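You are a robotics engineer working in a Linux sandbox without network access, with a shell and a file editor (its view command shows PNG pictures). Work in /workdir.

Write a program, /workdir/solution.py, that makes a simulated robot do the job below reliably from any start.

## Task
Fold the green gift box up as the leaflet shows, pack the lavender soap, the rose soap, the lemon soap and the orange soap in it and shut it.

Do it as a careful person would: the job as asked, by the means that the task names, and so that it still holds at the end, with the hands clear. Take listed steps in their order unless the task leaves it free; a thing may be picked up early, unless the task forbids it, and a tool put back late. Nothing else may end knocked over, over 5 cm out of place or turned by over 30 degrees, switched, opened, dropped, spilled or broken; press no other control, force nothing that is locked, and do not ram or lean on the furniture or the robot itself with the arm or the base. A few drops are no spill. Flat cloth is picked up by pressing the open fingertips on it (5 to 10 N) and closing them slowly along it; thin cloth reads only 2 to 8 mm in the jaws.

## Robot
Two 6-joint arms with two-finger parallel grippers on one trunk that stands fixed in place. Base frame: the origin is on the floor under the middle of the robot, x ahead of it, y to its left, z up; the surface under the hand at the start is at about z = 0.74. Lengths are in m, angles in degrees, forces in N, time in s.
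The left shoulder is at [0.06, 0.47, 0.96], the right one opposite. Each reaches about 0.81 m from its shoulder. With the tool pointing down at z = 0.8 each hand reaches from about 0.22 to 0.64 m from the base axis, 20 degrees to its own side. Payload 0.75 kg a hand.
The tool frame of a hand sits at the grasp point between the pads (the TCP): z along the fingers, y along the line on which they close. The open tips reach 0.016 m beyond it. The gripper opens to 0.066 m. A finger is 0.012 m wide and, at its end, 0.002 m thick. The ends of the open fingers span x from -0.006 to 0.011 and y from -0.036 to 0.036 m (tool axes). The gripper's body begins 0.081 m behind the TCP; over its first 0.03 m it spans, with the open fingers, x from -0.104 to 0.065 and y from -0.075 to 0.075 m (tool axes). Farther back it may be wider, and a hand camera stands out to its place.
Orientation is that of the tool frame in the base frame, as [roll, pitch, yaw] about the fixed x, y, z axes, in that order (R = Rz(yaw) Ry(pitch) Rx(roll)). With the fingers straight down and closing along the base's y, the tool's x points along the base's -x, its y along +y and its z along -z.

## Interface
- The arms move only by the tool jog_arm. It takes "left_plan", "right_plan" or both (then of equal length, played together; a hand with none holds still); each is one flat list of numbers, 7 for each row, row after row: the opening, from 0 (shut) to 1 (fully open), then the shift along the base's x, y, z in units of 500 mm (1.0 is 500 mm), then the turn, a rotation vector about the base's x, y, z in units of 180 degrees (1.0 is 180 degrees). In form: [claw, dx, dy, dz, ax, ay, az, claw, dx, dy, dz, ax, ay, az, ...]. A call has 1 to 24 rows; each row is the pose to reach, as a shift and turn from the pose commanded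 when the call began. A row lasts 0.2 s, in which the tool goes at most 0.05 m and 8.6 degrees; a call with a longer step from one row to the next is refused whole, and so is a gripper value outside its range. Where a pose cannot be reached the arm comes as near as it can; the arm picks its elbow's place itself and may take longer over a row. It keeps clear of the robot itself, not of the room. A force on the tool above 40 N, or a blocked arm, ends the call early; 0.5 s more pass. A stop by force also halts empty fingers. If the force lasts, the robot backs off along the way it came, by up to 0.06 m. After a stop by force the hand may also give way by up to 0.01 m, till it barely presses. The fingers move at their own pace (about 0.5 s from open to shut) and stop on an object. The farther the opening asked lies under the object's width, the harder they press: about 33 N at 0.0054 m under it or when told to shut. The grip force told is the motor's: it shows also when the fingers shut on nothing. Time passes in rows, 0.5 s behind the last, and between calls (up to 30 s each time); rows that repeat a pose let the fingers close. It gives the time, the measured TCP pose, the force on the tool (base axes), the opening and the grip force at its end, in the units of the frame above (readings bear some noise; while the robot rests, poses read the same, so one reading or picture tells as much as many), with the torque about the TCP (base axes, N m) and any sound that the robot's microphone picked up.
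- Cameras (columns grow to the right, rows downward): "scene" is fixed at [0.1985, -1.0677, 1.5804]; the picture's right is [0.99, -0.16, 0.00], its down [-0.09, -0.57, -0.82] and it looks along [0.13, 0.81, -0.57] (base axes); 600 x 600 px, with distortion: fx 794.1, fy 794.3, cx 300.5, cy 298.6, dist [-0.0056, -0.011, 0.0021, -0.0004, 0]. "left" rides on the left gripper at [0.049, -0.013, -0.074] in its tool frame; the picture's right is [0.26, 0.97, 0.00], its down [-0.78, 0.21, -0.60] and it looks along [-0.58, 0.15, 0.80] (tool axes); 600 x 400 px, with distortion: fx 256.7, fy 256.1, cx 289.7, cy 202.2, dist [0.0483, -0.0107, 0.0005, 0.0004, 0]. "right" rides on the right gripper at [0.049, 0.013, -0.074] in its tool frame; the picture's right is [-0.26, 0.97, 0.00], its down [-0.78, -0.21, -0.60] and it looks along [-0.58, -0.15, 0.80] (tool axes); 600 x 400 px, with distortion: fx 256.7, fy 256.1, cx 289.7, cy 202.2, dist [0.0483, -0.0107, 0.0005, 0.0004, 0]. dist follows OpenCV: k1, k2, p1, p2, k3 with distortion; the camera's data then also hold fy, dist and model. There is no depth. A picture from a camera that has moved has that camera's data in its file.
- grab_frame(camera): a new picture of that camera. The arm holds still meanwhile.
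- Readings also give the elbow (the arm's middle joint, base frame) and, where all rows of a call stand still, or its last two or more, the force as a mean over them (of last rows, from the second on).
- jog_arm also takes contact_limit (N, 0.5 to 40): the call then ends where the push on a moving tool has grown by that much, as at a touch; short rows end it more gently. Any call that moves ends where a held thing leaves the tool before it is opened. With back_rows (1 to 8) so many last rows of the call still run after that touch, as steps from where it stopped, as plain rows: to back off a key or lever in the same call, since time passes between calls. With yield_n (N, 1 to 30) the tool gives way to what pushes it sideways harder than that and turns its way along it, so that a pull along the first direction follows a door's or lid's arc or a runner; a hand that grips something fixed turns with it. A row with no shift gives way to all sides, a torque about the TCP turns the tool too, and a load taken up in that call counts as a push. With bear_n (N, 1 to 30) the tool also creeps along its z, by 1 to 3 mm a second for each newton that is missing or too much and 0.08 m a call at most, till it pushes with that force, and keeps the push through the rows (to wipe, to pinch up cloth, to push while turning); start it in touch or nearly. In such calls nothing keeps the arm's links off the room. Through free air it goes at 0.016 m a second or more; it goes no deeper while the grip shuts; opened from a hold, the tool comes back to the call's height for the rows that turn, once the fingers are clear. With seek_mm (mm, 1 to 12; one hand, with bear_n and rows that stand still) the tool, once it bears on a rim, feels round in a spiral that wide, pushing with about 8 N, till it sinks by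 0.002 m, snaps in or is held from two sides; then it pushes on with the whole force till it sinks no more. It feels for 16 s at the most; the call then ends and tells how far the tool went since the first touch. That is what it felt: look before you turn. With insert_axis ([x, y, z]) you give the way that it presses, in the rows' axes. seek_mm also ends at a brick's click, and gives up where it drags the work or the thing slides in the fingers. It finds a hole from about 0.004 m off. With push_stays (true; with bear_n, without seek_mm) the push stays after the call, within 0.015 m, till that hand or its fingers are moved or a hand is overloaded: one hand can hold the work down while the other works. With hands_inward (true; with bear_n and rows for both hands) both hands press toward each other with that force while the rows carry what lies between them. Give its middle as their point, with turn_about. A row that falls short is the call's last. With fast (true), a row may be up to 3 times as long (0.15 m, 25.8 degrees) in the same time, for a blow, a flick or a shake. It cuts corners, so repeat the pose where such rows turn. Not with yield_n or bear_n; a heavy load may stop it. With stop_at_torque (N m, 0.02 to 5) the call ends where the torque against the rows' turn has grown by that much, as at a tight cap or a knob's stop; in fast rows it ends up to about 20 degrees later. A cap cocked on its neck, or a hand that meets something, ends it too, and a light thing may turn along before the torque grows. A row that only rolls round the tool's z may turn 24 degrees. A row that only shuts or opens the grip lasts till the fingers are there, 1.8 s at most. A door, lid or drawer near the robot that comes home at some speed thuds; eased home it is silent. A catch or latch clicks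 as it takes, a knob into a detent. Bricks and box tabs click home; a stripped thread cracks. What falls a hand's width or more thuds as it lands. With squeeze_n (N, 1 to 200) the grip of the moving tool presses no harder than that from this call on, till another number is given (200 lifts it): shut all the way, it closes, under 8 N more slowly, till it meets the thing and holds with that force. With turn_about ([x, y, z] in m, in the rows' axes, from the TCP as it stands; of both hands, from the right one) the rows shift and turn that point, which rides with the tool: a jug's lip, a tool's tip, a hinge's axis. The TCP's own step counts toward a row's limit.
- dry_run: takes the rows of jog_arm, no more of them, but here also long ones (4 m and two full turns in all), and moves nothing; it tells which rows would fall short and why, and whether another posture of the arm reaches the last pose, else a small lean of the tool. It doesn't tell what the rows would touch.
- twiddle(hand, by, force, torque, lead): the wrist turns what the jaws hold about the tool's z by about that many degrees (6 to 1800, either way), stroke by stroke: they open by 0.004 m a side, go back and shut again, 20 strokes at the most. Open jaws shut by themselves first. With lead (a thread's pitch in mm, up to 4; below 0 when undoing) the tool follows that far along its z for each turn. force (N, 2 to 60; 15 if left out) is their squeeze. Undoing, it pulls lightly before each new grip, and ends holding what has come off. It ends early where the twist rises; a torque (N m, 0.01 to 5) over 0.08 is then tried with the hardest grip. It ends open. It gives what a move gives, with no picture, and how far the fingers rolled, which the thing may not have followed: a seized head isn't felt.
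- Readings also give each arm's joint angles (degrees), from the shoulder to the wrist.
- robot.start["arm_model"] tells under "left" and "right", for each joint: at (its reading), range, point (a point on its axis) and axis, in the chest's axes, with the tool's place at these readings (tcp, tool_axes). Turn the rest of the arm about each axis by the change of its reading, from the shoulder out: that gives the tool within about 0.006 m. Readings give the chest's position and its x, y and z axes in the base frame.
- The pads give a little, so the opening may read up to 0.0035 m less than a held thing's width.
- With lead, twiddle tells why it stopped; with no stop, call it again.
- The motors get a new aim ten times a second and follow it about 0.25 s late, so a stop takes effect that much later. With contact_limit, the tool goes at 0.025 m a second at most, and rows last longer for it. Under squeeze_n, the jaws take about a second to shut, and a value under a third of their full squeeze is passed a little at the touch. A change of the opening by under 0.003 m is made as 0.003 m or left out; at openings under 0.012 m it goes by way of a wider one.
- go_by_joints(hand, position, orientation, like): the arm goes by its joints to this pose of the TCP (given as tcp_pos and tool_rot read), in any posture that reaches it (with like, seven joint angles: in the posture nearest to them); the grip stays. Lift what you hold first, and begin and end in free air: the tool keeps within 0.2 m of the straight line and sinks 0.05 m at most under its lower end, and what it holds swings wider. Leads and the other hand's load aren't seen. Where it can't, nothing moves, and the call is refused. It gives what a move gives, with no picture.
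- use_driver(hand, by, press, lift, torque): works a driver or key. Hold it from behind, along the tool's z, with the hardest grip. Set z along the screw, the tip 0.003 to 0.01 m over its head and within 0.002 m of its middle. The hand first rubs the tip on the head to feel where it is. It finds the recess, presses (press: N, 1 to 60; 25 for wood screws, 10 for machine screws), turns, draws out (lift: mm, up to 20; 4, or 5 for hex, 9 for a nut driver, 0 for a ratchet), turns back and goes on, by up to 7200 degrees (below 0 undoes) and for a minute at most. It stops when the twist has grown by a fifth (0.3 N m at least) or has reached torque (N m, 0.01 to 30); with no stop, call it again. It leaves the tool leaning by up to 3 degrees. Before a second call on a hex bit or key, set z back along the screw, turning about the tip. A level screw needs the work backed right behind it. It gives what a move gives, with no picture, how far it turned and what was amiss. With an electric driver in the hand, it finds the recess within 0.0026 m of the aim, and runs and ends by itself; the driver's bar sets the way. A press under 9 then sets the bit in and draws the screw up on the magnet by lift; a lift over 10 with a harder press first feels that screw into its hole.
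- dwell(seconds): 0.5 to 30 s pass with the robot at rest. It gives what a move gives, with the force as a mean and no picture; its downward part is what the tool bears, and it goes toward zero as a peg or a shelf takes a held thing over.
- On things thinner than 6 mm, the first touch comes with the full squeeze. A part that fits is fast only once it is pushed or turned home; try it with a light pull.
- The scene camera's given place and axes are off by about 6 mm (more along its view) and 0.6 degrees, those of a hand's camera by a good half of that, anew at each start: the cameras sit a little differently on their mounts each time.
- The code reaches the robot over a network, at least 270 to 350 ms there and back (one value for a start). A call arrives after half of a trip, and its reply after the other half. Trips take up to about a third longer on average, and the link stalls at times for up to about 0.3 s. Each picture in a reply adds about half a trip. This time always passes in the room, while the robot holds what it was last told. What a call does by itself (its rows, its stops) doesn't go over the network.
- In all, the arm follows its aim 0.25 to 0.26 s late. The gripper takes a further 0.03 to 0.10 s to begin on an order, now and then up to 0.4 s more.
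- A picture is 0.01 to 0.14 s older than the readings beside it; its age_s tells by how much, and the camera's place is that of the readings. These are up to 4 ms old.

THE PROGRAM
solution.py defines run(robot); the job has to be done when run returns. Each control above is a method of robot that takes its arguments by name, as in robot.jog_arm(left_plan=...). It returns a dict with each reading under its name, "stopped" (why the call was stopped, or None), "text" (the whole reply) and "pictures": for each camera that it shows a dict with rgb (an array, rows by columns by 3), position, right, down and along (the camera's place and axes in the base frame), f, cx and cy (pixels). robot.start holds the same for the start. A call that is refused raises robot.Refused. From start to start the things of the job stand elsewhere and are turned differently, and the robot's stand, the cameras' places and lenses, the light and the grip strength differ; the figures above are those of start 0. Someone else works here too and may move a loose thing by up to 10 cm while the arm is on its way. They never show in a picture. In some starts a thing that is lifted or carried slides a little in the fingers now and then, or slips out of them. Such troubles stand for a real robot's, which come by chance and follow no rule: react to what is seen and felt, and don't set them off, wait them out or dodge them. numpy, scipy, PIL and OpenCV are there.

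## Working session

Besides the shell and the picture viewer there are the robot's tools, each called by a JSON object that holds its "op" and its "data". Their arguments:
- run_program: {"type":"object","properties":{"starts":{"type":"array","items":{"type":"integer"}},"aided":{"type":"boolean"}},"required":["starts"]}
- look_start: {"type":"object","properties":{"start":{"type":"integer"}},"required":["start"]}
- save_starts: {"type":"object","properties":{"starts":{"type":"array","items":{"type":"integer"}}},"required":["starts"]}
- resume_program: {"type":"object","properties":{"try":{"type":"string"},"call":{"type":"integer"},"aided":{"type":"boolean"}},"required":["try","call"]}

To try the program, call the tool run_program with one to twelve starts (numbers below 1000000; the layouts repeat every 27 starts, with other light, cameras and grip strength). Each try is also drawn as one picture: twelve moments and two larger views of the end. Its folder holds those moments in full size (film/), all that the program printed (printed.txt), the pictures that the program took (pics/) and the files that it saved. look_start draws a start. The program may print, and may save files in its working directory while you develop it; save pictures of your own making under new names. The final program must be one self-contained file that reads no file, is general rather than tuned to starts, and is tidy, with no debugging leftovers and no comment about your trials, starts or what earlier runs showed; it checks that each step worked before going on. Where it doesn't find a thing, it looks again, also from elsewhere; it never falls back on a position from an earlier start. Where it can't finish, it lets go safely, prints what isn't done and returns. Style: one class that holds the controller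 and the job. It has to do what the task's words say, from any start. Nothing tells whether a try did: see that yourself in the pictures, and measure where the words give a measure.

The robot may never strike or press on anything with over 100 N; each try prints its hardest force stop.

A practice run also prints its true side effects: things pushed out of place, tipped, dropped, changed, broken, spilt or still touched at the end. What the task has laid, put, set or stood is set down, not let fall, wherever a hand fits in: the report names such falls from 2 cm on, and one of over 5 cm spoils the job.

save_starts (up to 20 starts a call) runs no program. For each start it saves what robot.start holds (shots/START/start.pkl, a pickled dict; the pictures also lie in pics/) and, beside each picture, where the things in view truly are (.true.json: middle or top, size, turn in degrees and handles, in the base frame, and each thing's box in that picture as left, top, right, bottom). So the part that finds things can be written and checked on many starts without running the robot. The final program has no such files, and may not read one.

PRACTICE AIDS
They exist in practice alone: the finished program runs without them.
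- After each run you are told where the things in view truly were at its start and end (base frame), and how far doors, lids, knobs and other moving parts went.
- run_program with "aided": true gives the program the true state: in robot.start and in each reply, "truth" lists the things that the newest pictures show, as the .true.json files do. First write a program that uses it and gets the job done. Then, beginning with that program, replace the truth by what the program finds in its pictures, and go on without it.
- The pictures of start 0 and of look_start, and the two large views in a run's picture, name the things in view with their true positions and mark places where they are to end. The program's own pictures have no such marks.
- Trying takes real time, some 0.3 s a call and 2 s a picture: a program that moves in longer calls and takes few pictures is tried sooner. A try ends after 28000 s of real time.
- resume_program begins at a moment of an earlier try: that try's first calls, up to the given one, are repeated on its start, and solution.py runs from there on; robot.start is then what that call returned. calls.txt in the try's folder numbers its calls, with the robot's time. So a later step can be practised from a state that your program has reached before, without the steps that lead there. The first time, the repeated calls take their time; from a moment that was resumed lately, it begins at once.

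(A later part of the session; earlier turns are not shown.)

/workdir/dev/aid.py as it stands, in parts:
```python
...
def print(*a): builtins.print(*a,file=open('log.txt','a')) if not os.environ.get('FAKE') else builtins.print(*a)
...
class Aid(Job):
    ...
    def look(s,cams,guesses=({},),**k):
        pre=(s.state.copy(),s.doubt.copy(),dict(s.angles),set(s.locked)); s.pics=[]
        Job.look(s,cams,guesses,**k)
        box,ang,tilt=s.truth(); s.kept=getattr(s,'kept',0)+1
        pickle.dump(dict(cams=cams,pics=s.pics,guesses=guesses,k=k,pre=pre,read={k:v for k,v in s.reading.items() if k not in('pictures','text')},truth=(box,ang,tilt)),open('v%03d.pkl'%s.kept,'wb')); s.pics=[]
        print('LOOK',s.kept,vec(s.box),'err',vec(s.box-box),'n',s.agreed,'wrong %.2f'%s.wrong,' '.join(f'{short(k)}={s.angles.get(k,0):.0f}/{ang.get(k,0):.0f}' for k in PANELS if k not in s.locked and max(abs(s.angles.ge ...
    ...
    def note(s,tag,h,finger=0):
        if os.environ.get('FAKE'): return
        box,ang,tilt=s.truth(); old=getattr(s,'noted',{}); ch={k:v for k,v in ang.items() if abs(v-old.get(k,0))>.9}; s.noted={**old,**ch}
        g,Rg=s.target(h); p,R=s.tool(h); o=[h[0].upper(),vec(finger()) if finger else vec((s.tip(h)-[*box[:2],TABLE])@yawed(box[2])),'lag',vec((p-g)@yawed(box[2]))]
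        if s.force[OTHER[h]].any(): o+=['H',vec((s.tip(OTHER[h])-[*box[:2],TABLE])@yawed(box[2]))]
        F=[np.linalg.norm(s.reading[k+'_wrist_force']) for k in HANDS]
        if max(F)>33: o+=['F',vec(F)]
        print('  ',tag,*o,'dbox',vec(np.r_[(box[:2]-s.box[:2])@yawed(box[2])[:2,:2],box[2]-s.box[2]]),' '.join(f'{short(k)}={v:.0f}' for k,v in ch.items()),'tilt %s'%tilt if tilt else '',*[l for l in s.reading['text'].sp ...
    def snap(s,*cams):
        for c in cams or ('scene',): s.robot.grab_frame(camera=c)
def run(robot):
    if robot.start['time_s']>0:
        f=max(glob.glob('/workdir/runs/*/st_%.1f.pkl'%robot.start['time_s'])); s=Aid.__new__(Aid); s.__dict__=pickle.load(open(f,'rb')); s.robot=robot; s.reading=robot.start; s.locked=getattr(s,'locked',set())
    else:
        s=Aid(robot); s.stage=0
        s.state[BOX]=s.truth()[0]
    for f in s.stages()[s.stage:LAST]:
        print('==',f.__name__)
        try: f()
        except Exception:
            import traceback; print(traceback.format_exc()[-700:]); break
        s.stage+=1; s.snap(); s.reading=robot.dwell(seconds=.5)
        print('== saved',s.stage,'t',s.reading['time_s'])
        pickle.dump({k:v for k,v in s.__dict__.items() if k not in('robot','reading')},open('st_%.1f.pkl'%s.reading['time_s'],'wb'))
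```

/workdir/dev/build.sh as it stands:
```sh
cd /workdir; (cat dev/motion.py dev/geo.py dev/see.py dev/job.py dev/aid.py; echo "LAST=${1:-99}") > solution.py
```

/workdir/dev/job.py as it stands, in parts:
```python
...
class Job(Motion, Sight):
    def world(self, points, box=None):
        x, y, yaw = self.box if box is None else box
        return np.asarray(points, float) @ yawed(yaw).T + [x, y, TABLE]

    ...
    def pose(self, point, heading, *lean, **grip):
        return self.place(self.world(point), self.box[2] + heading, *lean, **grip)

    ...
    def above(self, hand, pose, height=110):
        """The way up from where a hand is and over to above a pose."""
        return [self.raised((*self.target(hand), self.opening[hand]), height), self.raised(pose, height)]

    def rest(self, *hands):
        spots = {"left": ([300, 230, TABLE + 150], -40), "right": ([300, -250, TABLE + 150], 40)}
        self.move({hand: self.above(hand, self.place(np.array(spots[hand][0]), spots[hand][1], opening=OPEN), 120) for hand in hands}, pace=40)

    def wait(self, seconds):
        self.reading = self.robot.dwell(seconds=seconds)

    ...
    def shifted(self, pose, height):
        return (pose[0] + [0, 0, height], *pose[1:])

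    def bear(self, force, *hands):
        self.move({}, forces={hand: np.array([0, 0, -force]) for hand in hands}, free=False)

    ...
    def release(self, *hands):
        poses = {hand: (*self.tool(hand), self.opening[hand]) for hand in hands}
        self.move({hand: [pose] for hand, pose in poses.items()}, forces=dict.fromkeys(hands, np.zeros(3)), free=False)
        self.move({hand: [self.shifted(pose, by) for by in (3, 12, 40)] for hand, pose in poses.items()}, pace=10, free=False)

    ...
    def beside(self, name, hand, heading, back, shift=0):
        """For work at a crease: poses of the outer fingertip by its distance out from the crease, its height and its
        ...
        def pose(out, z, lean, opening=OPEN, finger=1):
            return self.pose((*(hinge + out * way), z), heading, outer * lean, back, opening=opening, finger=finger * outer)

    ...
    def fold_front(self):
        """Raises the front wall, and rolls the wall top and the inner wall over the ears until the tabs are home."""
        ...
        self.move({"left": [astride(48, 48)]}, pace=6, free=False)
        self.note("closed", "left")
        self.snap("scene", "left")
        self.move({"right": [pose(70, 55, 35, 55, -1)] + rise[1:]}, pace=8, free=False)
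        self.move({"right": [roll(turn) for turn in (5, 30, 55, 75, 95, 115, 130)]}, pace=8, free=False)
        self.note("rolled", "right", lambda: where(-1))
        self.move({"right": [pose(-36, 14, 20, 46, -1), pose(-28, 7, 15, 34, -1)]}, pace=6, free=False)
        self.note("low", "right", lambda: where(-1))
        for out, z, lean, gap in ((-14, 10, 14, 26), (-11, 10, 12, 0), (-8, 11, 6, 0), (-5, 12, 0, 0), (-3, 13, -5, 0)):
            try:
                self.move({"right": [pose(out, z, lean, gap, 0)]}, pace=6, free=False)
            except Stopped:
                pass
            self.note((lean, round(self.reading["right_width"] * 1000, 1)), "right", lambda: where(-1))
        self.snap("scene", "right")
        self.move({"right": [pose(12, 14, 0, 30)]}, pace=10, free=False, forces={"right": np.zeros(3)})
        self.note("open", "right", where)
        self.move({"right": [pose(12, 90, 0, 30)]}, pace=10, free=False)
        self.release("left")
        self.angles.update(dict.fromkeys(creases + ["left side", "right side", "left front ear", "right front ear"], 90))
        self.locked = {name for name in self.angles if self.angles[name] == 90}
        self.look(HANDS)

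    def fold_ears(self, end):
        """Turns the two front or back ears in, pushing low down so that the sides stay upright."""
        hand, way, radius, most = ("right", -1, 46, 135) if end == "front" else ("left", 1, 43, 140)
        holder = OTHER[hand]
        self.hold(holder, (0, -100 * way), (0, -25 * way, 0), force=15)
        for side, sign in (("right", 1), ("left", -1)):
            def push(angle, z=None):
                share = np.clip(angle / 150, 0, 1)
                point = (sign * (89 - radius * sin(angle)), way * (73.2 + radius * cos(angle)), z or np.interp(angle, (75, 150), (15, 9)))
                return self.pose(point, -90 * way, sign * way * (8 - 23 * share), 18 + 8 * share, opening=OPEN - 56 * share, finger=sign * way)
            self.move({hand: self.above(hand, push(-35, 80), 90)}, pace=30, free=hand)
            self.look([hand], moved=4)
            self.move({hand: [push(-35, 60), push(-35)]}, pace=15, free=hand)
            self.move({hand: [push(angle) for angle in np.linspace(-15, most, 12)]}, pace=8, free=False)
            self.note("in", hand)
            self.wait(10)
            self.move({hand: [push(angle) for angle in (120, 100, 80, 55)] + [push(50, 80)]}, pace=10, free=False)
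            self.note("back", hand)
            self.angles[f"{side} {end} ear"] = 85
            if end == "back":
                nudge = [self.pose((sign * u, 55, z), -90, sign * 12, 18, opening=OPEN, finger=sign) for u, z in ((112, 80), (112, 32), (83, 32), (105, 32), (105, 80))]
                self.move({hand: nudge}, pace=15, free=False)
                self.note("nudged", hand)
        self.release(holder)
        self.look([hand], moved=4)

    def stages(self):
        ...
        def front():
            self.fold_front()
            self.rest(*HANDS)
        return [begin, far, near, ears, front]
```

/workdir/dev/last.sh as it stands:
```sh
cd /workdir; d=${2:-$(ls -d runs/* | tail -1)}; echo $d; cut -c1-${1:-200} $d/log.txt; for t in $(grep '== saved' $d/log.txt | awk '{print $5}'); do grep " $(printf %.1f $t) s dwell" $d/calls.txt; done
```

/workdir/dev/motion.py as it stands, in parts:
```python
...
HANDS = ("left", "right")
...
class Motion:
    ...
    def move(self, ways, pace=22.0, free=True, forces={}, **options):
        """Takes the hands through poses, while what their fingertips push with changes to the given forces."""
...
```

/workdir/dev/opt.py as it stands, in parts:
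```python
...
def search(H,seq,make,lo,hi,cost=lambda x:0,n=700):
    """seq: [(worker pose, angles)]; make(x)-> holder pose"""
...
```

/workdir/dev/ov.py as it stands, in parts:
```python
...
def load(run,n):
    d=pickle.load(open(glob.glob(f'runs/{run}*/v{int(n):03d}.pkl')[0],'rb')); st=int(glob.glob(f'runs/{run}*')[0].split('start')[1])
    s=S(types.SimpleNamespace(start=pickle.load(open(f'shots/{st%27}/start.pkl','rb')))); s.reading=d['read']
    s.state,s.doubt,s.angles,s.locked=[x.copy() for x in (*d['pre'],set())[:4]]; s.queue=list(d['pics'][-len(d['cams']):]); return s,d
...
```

```bash
cd /workdir && sh dev/last.sh 200 | tail -19
```

```text
   (0, 39) R 6,38 lag 3,-6,-1 H -5,31,4 dbox 3,-1,0 ls=82 fw=76 rfe=86 lfe=87 
   (-10, 40) R -4,40 lag 4,-6,0 H -5,31,4 dbox 3,-1,0 fw=91 wt=10 rfe=91 lfe=91 
   creased R -43,65 lag 2,2,6 H -5,32,4 dbox 3,-1,0 ls=80 fw=93 wt=55 iw=13 rfe=106 lfe=107 
   off R 69,91 lag 1,1,1 H -5,31,4 dbox 3,-1,0 fw=53 wt=31 iw=2 rfe=86 lfe=84 
LOOK 16 398,15,9 err -1,3,1 n 431 wrong 0.05 fw=53/53 wt=28/31 iw=5/2 ls=81/81 lfe=83/84 lbe=87/88 rs=82/81 rfe=87/86 rbe=92/93 
   on ears L -2,26,39 lag 0,0,0 H -4,-167,77 dbox 1,-3,-1  
   bear L -1,26,37 lag 0,0,-2 H -4,-167,77 dbox 1,-3,-1 ls=83 rs=82 
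   closed L -1,29,30 lag 1,3,-5 H -4,-167,77 dbox 1,-3,-1 ls=92 rs=92 lbe=85 rfe=89 rbe=89 lfe=89 
   rolled R -42,33 lag 4,3,8 H -1,28,30 dbox 2,-3,-1 fw=90 wt=70 iw=52 rfe=90 lfe=90 
   low R -32,11 lag 2,4,4 H -2,28,30 dbox 2,-3,-1 wt=90 iw=62 
   (14, 24.8) R -26,12 lag 0,0,-1 H -2,27,30 dbox 2,-3,-1 fw=89 wt=94 bw=1 iw=66 lbe=87 rbe=91 tilt 1
   (12, 22.8) R -25,14 lag 1,2,2 H -1,28,30 dbox 2,-3,-1 wt=92 iw=69 tilt 2
   (6, 21.0) R -23,15 lag 0,4,3 H -1,28,30 dbox 2,-3,-1 wt=88 bw=2 iw=75 tilt 2
   (0, 18.8) R -20,15 lag 0,6,2 H 0,28,31 dbox 2,-3,-1 wt=82 iw=84 lbe=88 tilt 2
   (-5, 8.6) R -11,15 lag 1,3,3 H -1,27,31 dbox 3,-3,-1 fw=90 wt=70 iw=110 rbe=92 tilt 2
   open R 9,15 lag -1,3,1 H -1,27,30 dbox 3,-3,-1 fw=89 wt=68 iw=98 tilt 2
LOOK 17 397,-4,11 err -5,-16,3 n 393 wrong 0.07 lbe=87/88 rbe=72/92 
== saved 5 t 459.2
191 459.2 s dwell
```

```bash
cd /workdir && python3 - <<'E'
p='dev/job.py'; s=open(p).read()
s=s.replace("(-5, 12, 0, 0), (-3, 13, -5, 0)):","(-5, 12, 0, 0), (-3, 13, -5, 0), (-3, 6, -5, 0), (-3, 6, 0, 0), (-3, 6, 5, 0), (-3, 6, 10, 0), (-3, 6, 15, 0), (-3, 8, 3, 0)):")
s=s.replace('''        self.snap("scene", "right")
        self.move({"right": [pose(12, 14, 0, 30)]}''','''        self.snap("scene", "right")
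        self.move({"right": [pose(-3, 8, 0, 0, 0)]}, free=False, squeeze_n=4)
        self.wait(2)
        self.note(("light", round(self.reading["right_width"] * 1000, 1)), "right", where)
        self.move({"right": [pose(-3, 8, 0, 13, 0)]}, free=False, squeeze_n=200)
        self.note(("slot", round(self.reading["right_width"] * 1000, 1)), "right", where)
        self.move({"right": [pose(12, 14, 0, 30)]}''')
open(p,'w').write(s)
E
sh dev/build.sh
```

```text
(no output)
```

{"op": "resume_program", "data": {"try": "runs/034_start7", "call": 132, "aided": true}}

```text
start 7: the program ran to its end; ended at 474 s after 68 calls; force stops 0; side effects: none; picture: runs/040_start7/film.png
truly, at the start (base frame, m): green gift box middle [0.328, 0.01, 0.741], turned -23.0 degrees; lavender soap middle [0.302, -0.336, 0.749], turned -40.0 degrees; green gift box inside top [0.329, 0.012, 0.743], turned -23.0 degrees; rose soap middle [0.541, -0.19, 0.749], turned -144.0 degrees; lemon soap middle [0.372, -0.245, 0.749], turned -47.0 degrees; orange soap middle [0.435, -0.343, 0.749], turned -50.0 degrees; green gift box left side middle [0.227, 0.054, 0.741], turned to 0.0 degrees (shut 90.0, open 0.0); green gift box front wall middle [0.288, -0.082, 0.741], turned to -0.0 degrees (shut 90.0, open 0.0); green gift box wall top middle [0.278, -0.108, 0.741], turned to -0.0 degrees (shut 90.0, open 0.0); green gift box back wall middle [0.368, 0.103, 0.741], turned to -0.0 degrees (shut 90.0, open 0.0); green gift box inner wall middle [0.267, -0.132, 0.741], turned to 0.0 degrees (shut 90.0, open 0.0); green gift box right side middle [0.43, -0.034, 0.741], turned to 0.0 degrees (shut 90.0, open 0.0); green gift box left back ear middle [0.267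, 0.146, 0.741], turned to 0.0 degrees (shut 90.0, open 0.0); green gift box right front ear middle [0.389, -0.128, 0.741], turned to -0.0 degrees (shut 90.0, open 0.0); green gift box right back ear middle [0.47, 0.058, 0.741], turned to 0.0 degrees (shut 90.0, open 0.0); green gift box lid middle [0.406, 0.19, 0.741], turned to 0.0 degrees (shut 90.0, open 0.0)
truly, at the end (base frame, m): green gift box middle [0.403, 0.009, 0.742], turned 7.0 degrees; lavender soap middle [0.302, -0.336, 0.749], turned -40.0 degrees; green gift box inside top [0.402, 0.011, 0.743], turned 7.0 degrees; rose soap middle [0.541, -0.19, 0.749], turned -144.0 degrees; lemon soap middle [0.372, -0.245, 0.749], turned -47.0 degrees; orange soap middle [0.435, -0.343, 0.749], turned -50.0 degrees; green gift box left lid wing middle [0.279, 0.195, 0.742], turned to 0.1 degrees (shut 90.0, open 0.0); green gift box lid middle [0.379, 0.204, 0.741], turned to -0.0 degrees (shut 90.0, open 0.0); green gift box lid flap middle [0.368, 0.294, 0.742], turned to 0.0 degrees (shut 90.0, open 0.0); green gift box left back ear middle [0.332, 0.076, 0.768], turned to 85.8 degrees (shut 90.0, open 0.0); green gift box back wall middle [0.39, 0.109, 0.741], turned to -0.0 degrees (shut 90.0, open 0.0); green gift box wall top middle [0.415, -0.095, 0.783], turned to 52.4 degrees (shut 90.0, open 0.0); green gift box left front ear middle [0.353, -0.073, 0.768], turned to 85.6 degrees (shut 90.0, open 0.0); green gift box inner wall middle [0.413, -0.071, 0.792], turned to 61.8 degrees (shut 90.0, open 0.0); green gift box right back ear middle [0.455, 0.09, 0.768], turned to 88.4 degrees (shut 90.0, open 0.0); green gift box front wall middle [0.414, -0.081, 0.761], turned to 52.3 degrees (shut 90.0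, open 0.0)
truly, parts that move: green gift box left side turns from 90 (shut) to 0 (open) degrees: 0 at the start, 0 to 91.9 on the way, 84.9 at the end; green gift box front wall turns from 90 (shut) to 0 (open) degrees: -0 at the start, -0 to 91.7 on the way, 52.3 at the end; green gift box wall top turns from 90 (shut) to 0 (open) degrees: -0 at the start, -0 to 97.6 on the way, 52.4 at the end; green gift box back wall turns from 90 (shut) to 0 (open) degrees: -0 at the start, -0 to 3.2 on the way, -0 at the end; green gift box inner wall turns from 90 (shut) to 0 (open) degrees: 0 at the start, -1.1 to 110.6 on the way, 61.8 at the end; green gift box right side turns from 90 (shut) to 0 (open) degrees: 0 at the start, 0 to 92 on the way, 84.8 at the end; green gift box left back ear turns from 90 (shut) to 0 (open) degrees: 0 at the start, 0 to 88.5 on the way, 85.8 at the end; green gift box right front ear turns from 90 (shut) to 0 (open) degrees: -0 at the start, -0 to 97.9 on the way, 85.6 at the end
```

```bash
cd /workdir && sh dev/last.sh 200 | tail -22
```

```text
   on ears L -1,26,39 lag 1,-1,1 H -2,-166,77 dbox 1,-4,-1  
   bear L 0,27,37 lag 3,0,-2 H -2,-166,77 dbox 2,-4,-1 ls=83 rs=82 
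   closed L -1,30,30 lag 2,3,-5 H -3,-166,78 dbox 2,-5,-1 ls=92 rs=92 lbe=85 rfe=89 rbe=88 lfe=88 
   rolled R -40,30 lag 2,3,5 H 0,30,30 dbox 2,-4,-1 fw=90 wt=75 iw=49 rfe=90 lfe=90 
   low R -32,11 lag 1,4,4 H 0,30,30 dbox 2,-5,-1 fw=88 wt=98 iw=51 
   (14, 24.8) R -25,13 lag 2,-1,0 H -1,29,30 dbox 3,-4,-1 bw=2 iw=62 lbe=88 rbe=91 tilt 2
   (12, 24.2) R -25,15 lag 2,2,2 H -1,29,30 dbox 3,-4,-1 wt=96 tilt 2
   (6, 23.6) R -24,15 lag 1,4,3 H 0,29,30 dbox 3,-4,-1 wt=95 iw=64 tilt 3
   (0, 23.2) R -24,17 lag 2,7,4 H 0,29,30 dbox 3,-4,-1 wt=94 bw=3 iw=66 tilt 3
   (-5, 23.2) R -23,17 lag 1,8,5 H 0,29,30 dbox 3,-4,-1 wt=93 iw=67 lbe=88 tilt 3
   (-5, 23.2) R -23,13 lag 1,8,8 H 0,30,30 dbox 3,-5,-1 wt=92 bw=2 iw=68 lbe=87 rbe=89 tilt 1
   (0, 8.4) R -9,11 lag 2,2,5 H 0,30,30 dbox 3,-5,-1 fw=90 wt=70 bw=0 iw=110 lbe=85 rbe=88 
   (5, 9.0) R -9,11 lag 2,1,4 H 0,30,30 dbox 3,-5,-1  
   (10, 11.2) R -11,11 lag 2,2,5 H 0,29,30 dbox 3,-5,-1 wt=68 
   (15, 14.8) R -15,13 lag 1,4,5 H 0,29,31 dbox 3,-5,-1 wt=65 iw=108 
   (3, 10.0) R -10,10 lag 1,1,2 H 0,30,30 dbox 3,-6,-1 wt=70 
   ('light', 10.0) R 1,11 lag 2,1,3 H 0,30,30 dbox 3,-6,-1 iw=109 
   ('slot', 13.4) R 2,11 lag 2,2,3 H 0,30,30 dbox 3,-6,-1 iw=105 
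   open R 8,15 lag 0,4,1 H 0,30,30 dbox 3,-6,-1 fw=88 wt=68 iw=92 
LOOK 17 401,-5,13 err -2,-14,6 n 418 wrong 0.08 lbe=87/86 rbe=74/88 
== saved 5 t 474.1
200 474.1 s dwell
```

```bash
cd /workdir && ls runs/040_start7/pics | head -20; ls runs/003_start24/pics runs/005_start0/pics runs/006_start7/pics | head -60
```

```text
174_right.json
174_right.png
207_left.json
207_left.png
211_scene.json
211_scene.png
212_left.json
212_left.png
228_scene.json
228_scene.png
229_right.json
229_right.png
237_left.json
237_left.png
238_right.json
238_right.png
240_scene.json
240_scene.png
runs/003_start24/pics:
000_left.json
000_left.png
000_right.json
000_right.png
000_scene.json
000_scene.png
003_left.json
003_left.png
006_left.json
006_left.png
008_left.json
008_left.png
010_left.json
010_left.png
013_left.json
013_left.png
015_left.json
015_left.png
019_left.json
019_left.png
021_left.json
021_left.png
023_left.json
023_left.png
027_scene.json
027_scene.png

runs/005_start0/pics:
000_left.json
000_left.png
000_right.json
000_right.png
000_scene.json
000_scene.png

runs/006_start7/pics:
000_left.json
000_left.png
000_right.json
000_right.png
000_scene.json
000_scene.png
006_right.json
006_right.png
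009_right.json
009_right.png
013_right.json
013_right.png
017_right.json
017_right.png
022_right.json
022_right.png
024_right.json
024_right.png
026_right.json
026_right.png
```

```bash
cd /workdir && python3 - <<'E'
from PIL import Image
ims=[Image.open(f'runs/003_start24/pics/{n}_left.png').resize((300,200)) for n in ('003','006','008','010','013','015','019','021','023')]
W=Image.new('RGB',(900,600))
for i,m in enumerate(ims): W.paste(m,(i%3*300,i//3*200))
W.save('dev/v.png')
a=Image.open('runs/040_start7/pics/229_right.png'); b=Image.open('runs/040_start7/pics/228_scene.png').crop((150,150,450,450)).resize((400,400))
W=Image.new('RGB',(1000,400)); W.paste(a,(0,0)); W.paste(b,(600,0)); W.save('dev/v2.png')
E
```

```text
(no output)
```

View /workdir/dev/v.png

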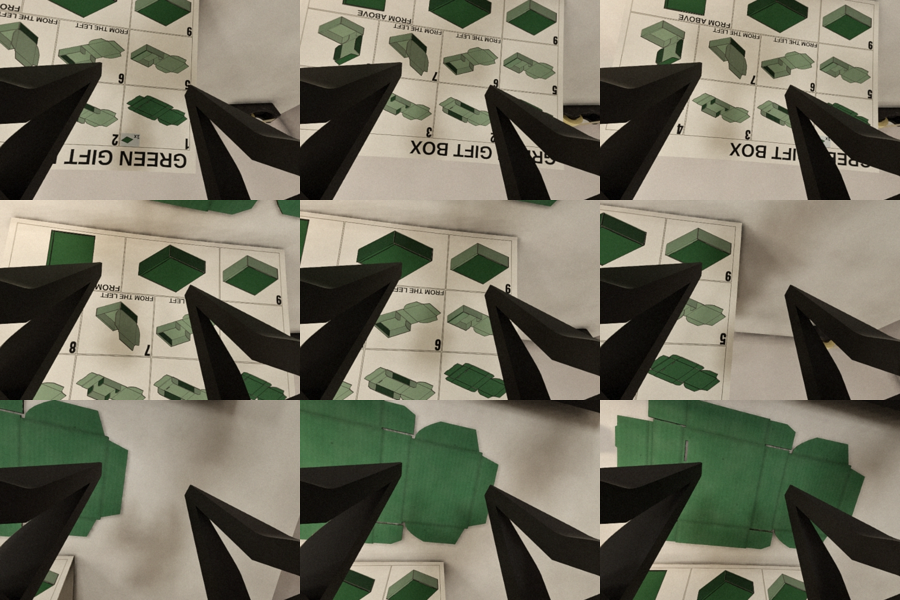

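View /workdir/dev/v2.png

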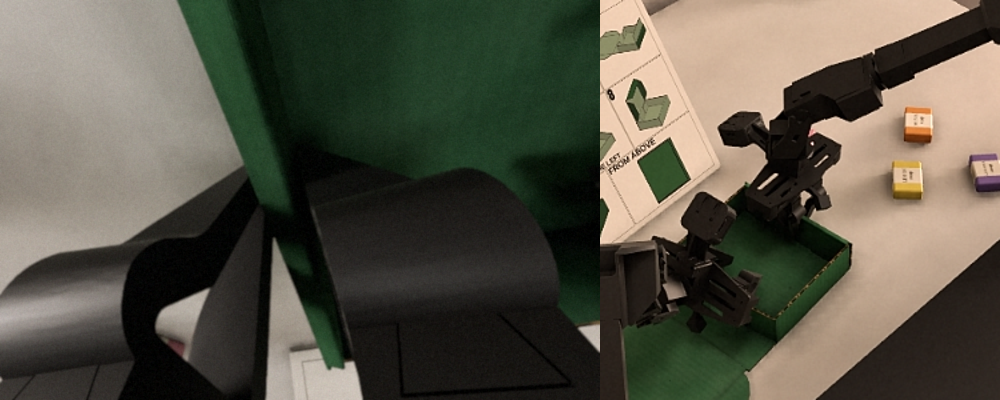

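```bash
cd /workdir && python3 - <<'E'
p='dev/job.py'; s=open(p).read()
old=s[s.index("        for out, z, lean, gap in ((-14, 10, 14, 26)"):s.index('    def fold_ears(')]
new='''        for out, z, lean, gap in ((-14, 8, 14, 26), (-11, 7, 12, 0), (-8, 6, 6, 0), (-5, 6, 0, 0), (-3, 6, -5, 0), (-3, 6, 0, 0)):
            try:
                self.move({"right": [pose(out, z, lean, gap, 0)]}, pace=6, free=False)
            except Stopped:
                pass
            self.note((lean, round(self.reading["right_width"] * 1000, 1)), "right", lambda: where(-1))

    def seat_tabs(self):
        pose, where = self.beside("front wall", "right", 0, 0)
        def tell(tag):
            self.note((tag, round(self.reading["right_width"] * 1000, 1), self.reading["right_gripper_force"]), "right", where)
        for squeeze in (7, 12, 4):
            self.move({"right": [pose(-3, 28, 0, 0, 0)]}, pace=6, free=False, squeeze_n=squeeze, forces={"right": np.zeros(3)})
            tell("up")
            self.move({"right": [pose(-3, 10, 0, 0, 0)]}, pace=4, free=False, forces={"right": np.array([0, 0, -1.5 * squeeze])})
            tell("down")
        self.snap("scene", "right")
        self.move({"right": [pose(-3, 12, 0, 20, 0)]}, free=False, squeeze_n=200, forces={"right": np.zeros(3)})
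        tell("open")

'''
s=s.replace(old,new)
s=s.replace('''            self.fold_front()
            self.rest(*HANDS)
        return [begin, far, near, ears, front]''','''            self.fold_front()
        def seat():
            self.seat_tabs()
        return [begin, far, near, ears, front, seat]''')
open(p,'w').write(s)
E
sh dev/build.sh
```

```text
(no output)
```

{"op": "resume_program", "data": {"try": "runs/034_start7", "call": 132, "aided": true}}

```text
start 7: the program ran to its end; ended at 462 s after 61 calls; force stops 0; side effects: wr gift front is still touched; wr gift right back ear is still touched; wr gift left back ear is still touched; picture: runs/041_start7/film.png
truly, at the start (base frame, m): green gift box middle [0.328, 0.01, 0.741], turned -23.0 degrees; lavender soap middle [0.302, -0.336, 0.749], turned -40.0 degrees; green gift box inside top [0.329, 0.012, 0.743], turned -23.0 degrees; rose soap middle [0.541, -0.19, 0.749], turned -144.0 degrees; lemon soap middle [0.372, -0.245, 0.749], turned -47.0 degrees; orange soap middle [0.435, -0.343, 0.749], turned -50.0 degrees; green gift box left side middle [0.227, 0.054, 0.741], turned to 0.0 degrees (shut 90.0, open 0.0); green gift box front wall middle [0.288, -0.082, 0.741], turned to -0.0 degrees (shut 90.0, open 0.0); green gift box wall top middle [0.278, -0.108, 0.741], turned to -0.0 degrees (shut 90.0, open 0.0); green gift box back wall middle [0.368, 0.103, 0.741], turned to -0.0 degrees (shut 90.0, open 0.0); green gift box inner wall middle [0.267, -0.132, 0.741], turned to 0.0 degrees (shut 90.0, open 0.0); green gift box right side middle [0.43, -0.034, 0.741], turned to 0.0 degrees (shut 90.0, open 0.0); green gift box left back ear middle [0.267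, 0.146, 0.741], turned to 0.0 degrees (shut 90.0, open 0.0); green gift box right front ear middle [0.389, -0.128, 0.741], turned to -0.0 degrees (shut 90.0, open 0.0); green gift box right back ear middle [0.47, 0.058, 0.741], turned to 0.0 degrees (shut 90.0, open 0.0); green gift box lid middle [0.406, 0.19, 0.741], turned to 0.0 degrees (shut 90.0, open 0.0)
truly, at the end (base frame, m): green gift box middle [0.404, 0.003, 0.742], turned 7.0 degrees; lavender soap middle [0.302, -0.336, 0.749], turned -40.0 degrees; green gift box inside top [0.404, 0.004, 0.743], turned 7.0 degrees; rose soap middle [0.541, -0.19, 0.749], turned -144.0 degrees; lemon soap middle [0.372, -0.245, 0.749], turned -47.0 degrees; orange soap middle [0.435, -0.343, 0.749], turned -50.0 degrees; green gift box inner wall middle [0.413, -0.066, 0.768], turned to 99.0 degrees (shut 90.0, open 0.0); green gift box front wall middle [0.414, -0.073, 0.767], turned to 89.5 degrees (shut 90.0, open 0.0); green gift box wall top middle [0.414, -0.07, 0.791], turned to 80.1 degrees (shut 90.0, open 0.0); green gift box right front ear middle [0.47, -0.063, 0.766], turned to 89.6 degrees (shut 90.0, open 0.0); green gift box left front ear middle [0.357, -0.077, 0.766], turned to 89.6 degrees (shut 90.0, open 0.0); green gift box back wall middle [0.391, 0.103, 0.741], turned to 0.4 degrees (shut 90.0, open 0.0); green gift box right back ear middle [0.454, 0.093, 0.765], turned to 69.2 degrees (shut 90.0, open 0.0); green gift box left back ear middle [0.334, 0.076, 0.765], turned to 71.8 degrees (shut 90.0, open 0.0); green gift box right side middle [0.489, 0.014, 0.766], turned to 91.6 degrees (shut 90.0, open 0.0); green gift box left side middle [0.319, -0.008, 0.766], turned to 91.6 degrees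 (shut 90.0, open 0.0)
truly, parts that move: green gift box left side turns from 90 (shut) to 0 (open) degrees: 0 at the start, 0 to 91.9 on the way, 91.6 at the end; green gift box front wall turns from 90 (shut) to 0 (open) degrees: -0 at the start, -0 to 92.7 on the way, 89.5 at the end; green gift box wall top turns from 90 (shut) to 0 (open) degrees: -0 at the start, -0 to 96.9 on the way, 80.1 at the end; green gift box back wall turns from 90 (shut) to 0 (open) degrees: -0 at the start, -0 to 7 on the way, 0.4 at the end; green gift box inner wall turns from 90 (shut) to 0 (open) degrees: 0 at the start, -1.3 to 110.7 on the way, 99 at the end; green gift box right side turns from 90 (shut) to 0 (open) degrees: 0 at the start, 0 to 91.9 on the way, 91.6 at the end; green gift box left back ear turns from 90 (shut) to 0 (open) degrees: 0 at the start, 0 to 88.3 on the way, 71.8 at the end; green gift box right front ear turns from 90 (shut) to 0 (open) degrees: -0 at the start, -0 to 106.9 on the way, 89.6 at the end
```

```bash
cd /workdir && sh dev/last.sh 200 | tail -24
```

```text
LOOK 16 398,15,9 err -1,3,1 n 470 wrong 0.06 fw=53/53 wt=28/31 iw=5/2 ls=81/81 lfe=84/84 lbe=87/88 rs=82/81 rfe=86/86 rbe=92/93 
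   on ears L -3,25,39 lag -1,0,0 H -4,-167,77 dbox 1,-3,-1  
   bear L 0,26,37 lag 2,0,-2 H -5,-167,77 dbox 1,-3,-1 ls=84 rs=82 
   closed L -2,28,30 lag 1,3,-5 H -6,-168,77 dbox 2,-3,-1 ls=92 rs=92 lbe=86 rfe=89 rbe=89 lfe=88 
   rolled R -41,34 lag 3,3,8 H -1,28,30 dbox 2,-3,-1 fw=90 wt=71 iw=52 rfe=90 lfe=90 
   low R -32,11 lag 2,4,4 H -1,28,30 dbox 2,-3,-1 fw=89 wt=95 iw=57 
   (14, 26.6) R -28,11 lag 1,1,0 H -1,28,30 dbox 2,-3,-1 wt=97 iw=60 lbe=87 
   (12, 23.4) R -26,12 lag 1,3,2 H -1,27,31 dbox 2,-3,-1 wt=95 iw=64 rbe=90 
   (6, 22.8) R -25,11 lag 0,5,4 H -1,27,31 dbox 2,-3,-1 wt=94 iw=66 
   (0, 22.4) R -25,12 lag 0,8,6 H -1,27,31 dbox 2,-3,-1 wt=93 iw=68 tilt 1
   (-5, 11.6) R -14,11 lag 1,5,6 H -1,27,31 dbox 2,-3,-1 fw=90 wt=69 iw=108 
   (0, 8.4) R -11,11 lag 1,3,5 H -2,27,30 dbox 3,-3,-1 wt=70 iw=110 
== saved 5 t 446.2
== seat
   ('up', 9.4, 8.8) R 1,24 lag -2,1,-4 H 0,30,30 dbox 1,-6,-2 bw=5 rbe=87 tilt 5
   ('down', 9.6, 8.6) R 3,5 lag -2,-2,-5 H 0,32,30 dbox 1,-8,-2 wt=74 bw=0 iw=106 lbe=82 rbe=80 
   ('up', 9.6, 12.2) R 4,22 lag -1,-2,-6 H 0,35,30 dbox 2,-10,-2 bw=7 tilt 7
   ('down', 8.8, 9.7) R 6,3 lag -1,-5,-7 H 0,36,30 dbox 2,-11,-2 wt=79 bw=0 iw=101 lbe=76 rbe=73 
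   ('up', 10.0, 5.3) R 8,21 lag 0,-6,-7 H 1,39,29 dbox 3,-12,-2 ls=91 fw=90 bw=7 rs=90 lbe=77 tilt 7
   ('down', 9.2, 3.9) R 8,3 lag 1,-6,-7 H 0,39,29 dbox 4,-13,-1 wt=80 bw=0 rs=92 lbe=72 rbe=69 
   ('open', 20.2, 0.0) R 8,13 lag 1,-1,1 H 0,38,29 dbox 4,-12,-1 iw=99 
== saved 6 t 461.4
182 446.2 s dwell
193 461.4 s dwell
```

```bash
cd /workdir && tail -14 runs/041_start7/calls.txt | cut -c1-220; grep -il -E "click|sound" runs/041_start7/*.txt; python3 - <<'E'
import pickle
d=pickle.load(open('/workdir/runs/041_start7/v016.pkl','rb')); print(d['read'].keys())
E
```

```text
180 444.4 s jog_arm
181 444.7 s grab_frame
182 446.2 s dwell
183 448.4 s jog_arm
184 450.2 s jog_arm
185 451.6 s jog_arm
186 453.5 s jog_arm
187 455.4 s jog_arm
188 457.2 s jog_arm
189 457.6 s grab_frame
190 458.1 s grab_frame
191 459.5 s jog_arm
192 459.9 s grab_frame
193 461.4 s dwell
dict_keys(['stopped', 'time_s', 'left_tcp_pos', 'left_tool_rot', 'left_wrist_force', 'left_ft_torque', 'left_width', 'left_gripper_force', 'left_joint angles', 'left_elbow', 'right_tcp_pos', 'right_tool_rot', 'right_wrist_force', 'right_ft_torque', 'right_width', 'right_gripper_force', 'right_joint angles', 'right_elbow', "left joints allow a turn about the tool's z of", 'chest position', 'chest axes', 'truth'])
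```

```bash
cd /workdir && python3 - <<'E'
p='dev/aid.py'; s=open(p).read()
s=s.replace('''def run(robot):
''','''class Ear:
    def __init__(s,r): s.r=r; s.start=r.start; s.Refused=r.Refused
    def __getattr__(s,n):
        def f(**k):
            r=getattr(s.r,n)(**k)
            odd={k:v for k,v in r.items() if not k.startswith(('left','right','chest','time','truth','text','pictures','stopped'))}
            if odd: print('      HEARD',n,str(odd)[:200])
            else:
                for l in r.get('text','').split('\\n'):
                    if re.search('sound|click|thud|micro',l): print('      HEARD',l[:200])
            return r
        return f
def run(robot):
    robot=Ear(robot)
''')
s=s.replace(""",*[l for l in s.reading['text'].split('\\n') if 'sound' in l.lower() or 'click' in l.lower()])""",")")
open(p,'w').write(s)
p='dev/job.py'; s=open(p).read()
s=s.replace('''        return [begin, far, near, ears, front, seat]''','''        def top():
            pose, where = self.beside("front wall", "right", 0, 0)
            self.move({"right": [pose(7, 12, 0, 30, 0), pose(7, 80, 0, 30, 0)]}, pace=10, free=False)
            self.note("clear", "right", where)
            self.release("left")
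            self.angles.update(dict.fromkeys(["front wall", "wall top", "inner wall", "left side", "right side", "left front ear", "right front ear"], 90))
            self.locked = {name for name in self.angles if self.angles[name] == 90}
            self.rest(*HANDS)
            self.look(HANDS, moved=12)
            self.note("free", "right")
            frame = self.pose((0, 0, 0), 90, 0, 60)[1]
            down = self.world((0, -71, 52)) - frame @ [13, 0, -8], frame, 0
            self.move({"right": self.above("right", down) + [self.shifted(down, 20)]}, pace=25)
            self.move({"right": [down]}, pace=6, free=False)
            for force in (4, 8, 12, 16, 20, 24):
                self.bear(force, "right")
                self.note(force, "right")
            self.release("right")
            self.note("off", "right")
            self.rest(*HANDS)
            self.look(HANDS)
        return [begin, far, near, ears, front, seat, top]''')
open(p,'w').write(s)
E
sh dev/build.sh; python3 dev/fake.py top
```

```text
== top
   look {}
   look {}
```

{"op": "resume_program", "data": {"try": "runs/041_start7", "call": 193, "aided": true}}

```text
start 7: the program ran to its end; ended at 487 s after 14 calls; force stops 1, the hardest at 46 N; side effects: none; picture: runs/042_start7/film.png
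truly, at the start (base frame, m): green gift box middle [0.328, 0.01, 0.741], turned -23.0 degrees; lavender soap middle [0.302, -0.336, 0.749], turned -40.0 degrees; green gift box inside top [0.329, 0.012, 0.743], turned -23.0 degrees; rose soap middle [0.541, -0.19, 0.749], turned -144.0 degrees; lemon soap middle [0.372, -0.245, 0.749], turned -47.0 degrees; orange soap middle [0.435, -0.343, 0.749], turned -50.0 degrees; green gift box left side middle [0.227, 0.054, 0.741], turned to 0.0 degrees (shut 90.0, open 0.0); green gift box front wall middle [0.288, -0.082, 0.741], turned to -0.0 degrees (shut 90.0, open 0.0); green gift box wall top middle [0.278, -0.108, 0.741], turned to -0.0 degrees (shut 90.0, open 0.0); green gift box back wall middle [0.368, 0.103, 0.741], turned to -0.0 degrees (shut 90.0, open 0.0); green gift box inner wall middle [0.267, -0.132, 0.741], turned to 0.0 degrees (shut 90.0, open 0.0); green gift box right side middle [0.43, -0.034, 0.741], turned to 0.0 degrees (shut 90.0, open 0.0); green gift box left back ear middle [0.267, 0.146, 0.741], turned to 0.0 degrees (shut 90.0, open 0.0); green gift box right front ear middle [0.389, -0.128, 0.741], turned to -0.0 degrees (shut 90.0, open 0.0); green gift box right back ear middle [0.47, 0.058, 0.741], turned to 0.0 degrees (shut 90.0, open 0.0); green gift box lid middle [0.406, 0.19, 0.741], turned to 0.0 degrees (shut 90.0, open 0.0)
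truly, at the end (base frame, m): green gift box middle [0.404, 0.001, 0.742], turned 7.0 degrees; lavender soap middle [0.302, -0.336, 0.749], turned -40.0 degrees; green gift box inside top [0.404, 0.003, 0.743], turned 7.0 degrees; rose soap middle [0.541, -0.19, 0.749], turned -144.0 degrees; lemon soap middle [0.372, -0.245, 0.749], turned -47.0 degrees; orange soap middle [0.435, -0.343, 0.749], turned -50.0 degrees; green gift box wall top middle [0.413, -0.072, 0.789], turned to 95.1 degrees (shut 90.0, open 0.0); green gift box inner wall middle [0.413, -0.069, 0.765], turned to 85.4 degrees (shut 90.0, open 0.0); green gift box front wall middle [0.414, -0.075, 0.766], turned to 89.5 degrees (shut 90.0, open 0.0); green gift box right side middle [0.489, 0.012, 0.766], turned to 91.2 degrees (shut 90.0, open 0.0); green gift box left side middle [0.319, -0.01, 0.766], turned to 91.4 degrees (shut 90.0, open 0.0); green gift box right back ear middle [0.453, 0.088, 0.765], turned to 75.4 degrees (shut 90.0, open 0.0); green gift box left back ear middle [0.333, 0.075, 0.765], turned to 71.0 degrees (shut 90.0, open 0.0); green gift box back wall middle [0.391, 0.101, 0.742], turned to -0.1 degrees (shut 90.0, open 0.0); green gift box left lid wing middle [0.279, 0.186, 0.742], turned to 0.1 degrees (shut 90.0, open 0.0); green gift box lid middle [0.379, 0.196, 0.741], turned to 0.1 degrees (shut 90.0, open 0.0)
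truly, parts that move: green gift box left side turns from 90 (shut) to 0 (open) degrees: 0 at the start, 0 to 91.9 on the way, 91.4 at the end; green gift box front wall turns from 90 (shut) to 0 (open) degrees: -0 at the start, -0 to 92.7 on the way, 89.5 at the end; green gift box wall top turns from 90 (shut) to 0 (open) degrees: -0 at the start, -0 to 96.9 on the way, 95.1 at the end; green gift box back wall turns from 90 (shut) to 0 (open) degrees: -0 at the start, -0.1 to 7 on the way, -0.1 at the end; green gift box inner wall turns from 90 (shut) to 0 (open) degrees: 0 at the start, -1.3 to 110.7 on the way, 85.4 at the end; green gift box right side turns from 90 (shut) to 0 (open) degrees: 0 at the start, 0 to 91.9 on the way, 91.2 at the end; green gift box left back ear turns from 90 (shut) to 0 (open) degrees: 0 at the start, 0 to 88.3 on the way, 71 at the end; green gift box right front ear turns from 90 (shut) to 0 (open) degrees: -0 at the start, -0 to 106.9 on the way, 89.6 at the end
```

```bash
cd /workdir && sh dev/last.sh 200 | tail -24
```

```text
      HEARD grab_frame {'taken': ''}
LOOK 17 400,6,7 err -4,3,0 n 749 wrong 0.14 lbe=78/71 rbe=75/75 
   free R -136,-234,151 lag 1,3,2 dbox 4,-4,0 rbe=75 
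      HEARD jog_arm {'heard': 'click, click'}
   4 R -2,-42,49 lag 2,0,1 dbox 4,-4,0  
   8 R -2,-42,49 lag 2,0,1 dbox 4,-4,0 wt=82 iw=97 
   12 R -2,-42,48 lag 2,0,0 dbox 4,-4,0 wt=95 iw=86 
   16 R -2,-42,48 lag 2,0,0 dbox 4,-4,0  
   20 R -2,-42,48 lag 2,0,-1 F 4,35 dbox 4,-4,0  
      HEARD jog_arm {'stops so far': '1, the hardest at 46 N'}
STOP stopped in row 2 (right hand): the force on the tool passed its limit at 46 N (the readings are from after the stop); the commanded pose is now the me []
", line 775, in top
    self.bear(force, "right")
    ~~~~~~~~~^^^^^^^^^^^^^^^^
  File "solution.py", line 525, in bear
    self.move({}, forces={hand: np.array([0, 0, -force]) for hand in hands}, free=False)
    ~~~~~~~~~^^^^^^^^^^^^^^^^^^^^^^^^^^^^^^^^^^^^^^^^^^^^^^^^^^^^^^^^^^^^^^^^^^^^^^^^^^^
  File "solution.py", line 144, in move
    self.play(steps[first:first + 24], options)
    ~~~~~~~~~^^^^^^^^^^^^^^^^^^^^^^^^^^^^^^^^^^
  File "solution.py", line 193, in play
    raise Stopped(why or "a row fell short")
<run_path>.Stopped: stopped in row 2 (right hand): the force on the tool passed its limit at 46 N (the readings are from after the stop); the commanded pose is now the measured one
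```

```bash
cd /workdir
python3 - <<'E'
p='dev/aid.py'; s=open(p).read()
s=s.replace("'pictures','stopped'))}","'pictures','stopped','taken','stops'))}")
s=s[:s.index("            else:\n                for l in r.get")]+s[s.index("            return r\n        return f"):]
open(p,'w').write(s)
p='dev/job.py'; s=open(p).read()
old=s[s.index("        for out, z, lean, gap in ((-14, 8, 14, 26)"):s.index('    def fold_ears(')]
new='''
    def seat_tabs(self):
        pose, where = self.beside("front wall", "right", 0, 0)
        def tell(tag):
            self.note((tag, round(self.reading["right_width"] * 1000, 1), self.reading["right_gripper_force"]), "right", lambda: where(-1))
        def go(*poses, **options):
            try:
                self.move({"right": list(poses)}, pace=6, free=False, **options)
            except Stopped:
                pass
        go(pose(-28, 6, 0, 36, -1), pose(-28, 6, -15, 42, -1))
        tell("leant")
        for k in range(4):
            go(pose(-6 if k else -9, 11, -15 - 3 * k, 0, 0))
            tell(k)
        go(pose(-3, 12, -15, 16, 0), pose(-3, 12, 0, 0, 0))
        tell("upright")
        for squeeze in (7, 7, 7):
            go(pose(-3, 12, 0, 15, 0), pose(-3, 30, 0, 15, 0), forces={"right": np.zeros(3)})
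            tell("up")
            go(pose(-3, 30, 0, 0, 0), squeeze_n=squeeze)
            tell("shut")
            go(pose(-3, 12, 0, 0, 0), forces={"right": np.array([0, 0, -1.2 * squeeze])})
            tell("down")
        self.move({"right": [pose(-3, 12, 0, 20, 0)]}, free=False, squeeze_n=200, forces={"right": np.zeros(3)})
        tell("open")

'''
s=s.replace(old,new)
open(p,'w').write(s)
E
sh dev/build.sh 6
```

```text
(no output)
```

{"op": "resume_program", "data": {"try": "runs/034_start7", "call": 132, "aided": true}}

```text
start 7: the program ran to its end; ended at 445 s after 49 calls; force stops 0; side effects: wr gift front is still touched; wr gift inner is still touched; wr gift right back ear is still touched; wr gift left back ear is still touched; picture: runs/043_start7/film.png
truly, at the start (base frame, m): green gift box middle [0.328, 0.01, 0.741], turned -23.0 degrees; lavender soap middle [0.302, -0.336, 0.749], turned -40.0 degrees; green gift box inside top [0.329, 0.012, 0.743], turned -23.0 degrees; rose soap middle [0.541, -0.19, 0.749], turned -144.0 degrees; lemon soap middle [0.372, -0.245, 0.749], turned -47.0 degrees; orange soap middle [0.435, -0.343, 0.749], turned -50.0 degrees; green gift box left side middle [0.227, 0.054, 0.741], turned to 0.0 degrees (shut 90.0, open 0.0); green gift box front wall middle [0.288, -0.082, 0.741], turned to -0.0 degrees (shut 90.0, open 0.0); green gift box wall top middle [0.278, -0.108, 0.741], turned to -0.0 degrees (shut 90.0, open 0.0); green gift box back wall middle [0.368, 0.103, 0.741], turned to -0.0 degrees (shut 90.0, open 0.0); green gift box inner wall middle [0.267, -0.132, 0.741], turned to 0.0 degrees (shut 90.0, open 0.0); green gift box right side middle [0.43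, -0.034, 0.741], turned to 0.0 degrees (shut 90.0, open 0.0); green gift box left back ear middle [0.267, 0.146, 0.741], turned to 0.0 degrees (shut 90.0, open 0.0); green gift box right front ear middle [0.389, -0.128, 0.741], turned to -0.0 degrees (shut 90.0, open 0.0); green gift box right back ear middle [0.47, 0.058, 0.741], turned to 0.0 degrees (shut 90.0, open 0.0); green gift box lid middle [0.406, 0.19, 0.741], turned to 0.0 degrees (shut 90.0, open 0.0)
truly, at the end (base frame, m): green gift box middle [0.405, 0.015, 0.743], turned 9.0 degrees; lavender soap middle [0.302, -0.336, 0.749], turned -40.0 degrees; green gift box inside top [0.404, 0.017, 0.745], turned 9.0 degrees; rose soap middle [0.541, -0.19, 0.749], turned -144.0 degrees; lemon soap middle [0.372, -0.245, 0.749], turned -47.0 degrees; orange soap middle [0.435, -0.343, 0.749], turned -50.0 degrees; green gift box inner wall middle [0.415, -0.054, 0.771], turned to 109.6 degrees (shut 90.0, open 0.0); green gift box front wall middle [0.416, -0.06, 0.769], turned to 90.5 degrees (shut 90.0, open 0.0); green gift box wall top middle [0.416, -0.056, 0.794], turned to 70.4 degrees (shut 90.0, open 0.0); green gift box left front ear middle [0.36, -0.066, 0.768], turned to 90.0 degrees (shut 90.0, open 0.0); green gift box right front ear middle [0.472, -0.048, 0.768], turned to 90.0 degrees (shut 90.0, open 0.0); green gift box right back ear middle [0.452, 0.094, 0.765], turned to 96.0 degrees (shut 90.0, open 0.0); green gift box left back ear middle [0.335, 0.079, 0.765], turned to 89.3 degrees (shut 90.0, open 0.0); green gift box back wall middle [0.389, 0.114, 0.741], turned to 1.2 degrees (shut 90.0, open 0.0); green gift box right side middle [0.489, 0.029, 0.767], turned to 91.7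 degrees (shut 90.0, open 0.0); green gift box left side middle [0.32, 0.002, 0.767], turned to 91.6 degrees (shut 90.0, open 0.0)
truly, parts that move: green gift box left side turns from 90 (shut) to 0 (open) degrees: 0 at the start, 0 to 91.6 on the way, 91.6 at the end; green gift box front wall turns from 90 (shut) to 0 (open) degrees: -0 at the start, -0 to 93.1 on the way, 90.5 at the end; green gift box wall top turns from 90 (shut) to 0 (open) degrees: -0 at the start, -0 to 98.1 on the way, 70.4 at the end; green gift box back wall turns from 90 (shut) to 0 (open) degrees: -0 at the start, -0 to 1.3 on the way, 1.2 at the end; green gift box inner wall turns from 90 (shut) to 0 (open) degrees: 0 at the start, 0 to 111.2 on the way, 109.6 at the end; green gift box right side turns from 90 (shut) to 0 (open) degrees: 0 at the start, 0 to 92 on the way, 91.7 at the end; green gift box left back ear turns from 90 (shut) to 0 (open) degrees: 0 at the start, 0 to 89.3 on the way, 89.3 at the end; green gift box right front ear turns from 90 (shut) to 0 (open) degrees: -0 at the start, -0 to 108.5 on the way, 90 at the end
```

```bash
cd /workdir && sh dev/last.sh 200 | tail -26
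```

```text
   on ears L -1,27,40 lag 1,0,1 H -7,-166,76 dbox 1,-4,0  
   bear L 0,27,37 lag 4,1,-1 H -9,-166,75 dbox 3,-4,-1 ls=83 rs=82 lbe=87 rbe=92 
   closed L -1,30,30 lag 3,3,-4 H -9,-166,76 dbox 3,-4,-1 ls=91 rs=92 lbe=84 rfe=89 rbe=88 lfe=88 
   rolled R -42,31 lag 3,3,5 H -1,29,30 dbox 3,-4,-1 fw=90 wt=83 iw=40 rfe=90 rbe=89 lfe=90 
   low R -33,13 lag 1,5,5 H -1,29,30 dbox 3,-4,-1 wt=98 iw=50 
== saved 5 t 438.9
== seat
   ('leant', 41.2, 1.2) R -32,10 lag 0,4,4 H -1,28,31 dbox 3,-4,-1 iw=54 lbe=85 
   (0, 13.6, 26.7) R -13,14 lag 2,-3,5 H -1,26,30 dbox 5,-1,0 wt=69 iw=111 lbe=88 rbe=94 
   (1, 14.0, 26.7) R -14,17 lag 3,1,8 H -2,25,30 dbox 6,0,0 wt=70 bw=1 iw=110 lbe=89 rbe=96 tilt 1
()
    ~~~~~~~~~~~~~~^^
  File "solution.py", line 693, in seat_tabs
    go(pose(-6 if k else -9, 11, -15 - 3 * k, 0, 0))
    ~~^^^^^^^^^^^^^^^^^^^^^^^^^^^^^^^^^^^^^^^^^^^^^^
  File "solution.py", line 687, in go
    self.move({"right": list(poses)}, pace=6, free=False, **options)
    ~~~~~~~~~^^^^^^^^^^^^^^^^^^^^^^^^^^^^^^^^^^^^^^^^^^^^^^^^^^^^^^^
  File "solution.py", line 126, in move
    plans.update({hand: self.trace(hand, way, pace) for hand, way in ways.items()})
                        ~~~~~~~~~~^^^^^^^^^^^^^^^^^
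  File "solution.py", line 118, in trace
    raise RuntimeError(f"the {hand} hand does not reach {to.round()}")
RuntimeError: the right hand does not reach [412. -49. 766.]

178 438.9 s dwell
```

```bash
cd /workdir && python3 - <<'E'
p='dev/job.py'; s=open(p).read()
s=s.replace('''    def seat_tabs(self):
        pose, where = self.beside("front wall", "right", 0, 0)''','''    def seat_tabs(self):
        pose, where = self.beside("front wall", "right", 0, 10)''')
s=s.replace('''        for k in range(4):
            go(pose(-6 if k else -9, 11, -15 - 3 * k, 0, 0))
            tell(k)
''','''        go(pose(-9, 11, -15, 0, 0))
        tell("over")
''')
s=s.replace("go(pose(-3, 12, -15, 16, 0), pose(-3, 12, 0, 0, 0))","go(pose(-3, 12, 0, 0, 0))")
open(p,'w').write(s)
E
sh dev/build.sh 6
```

```text
(no output)
```

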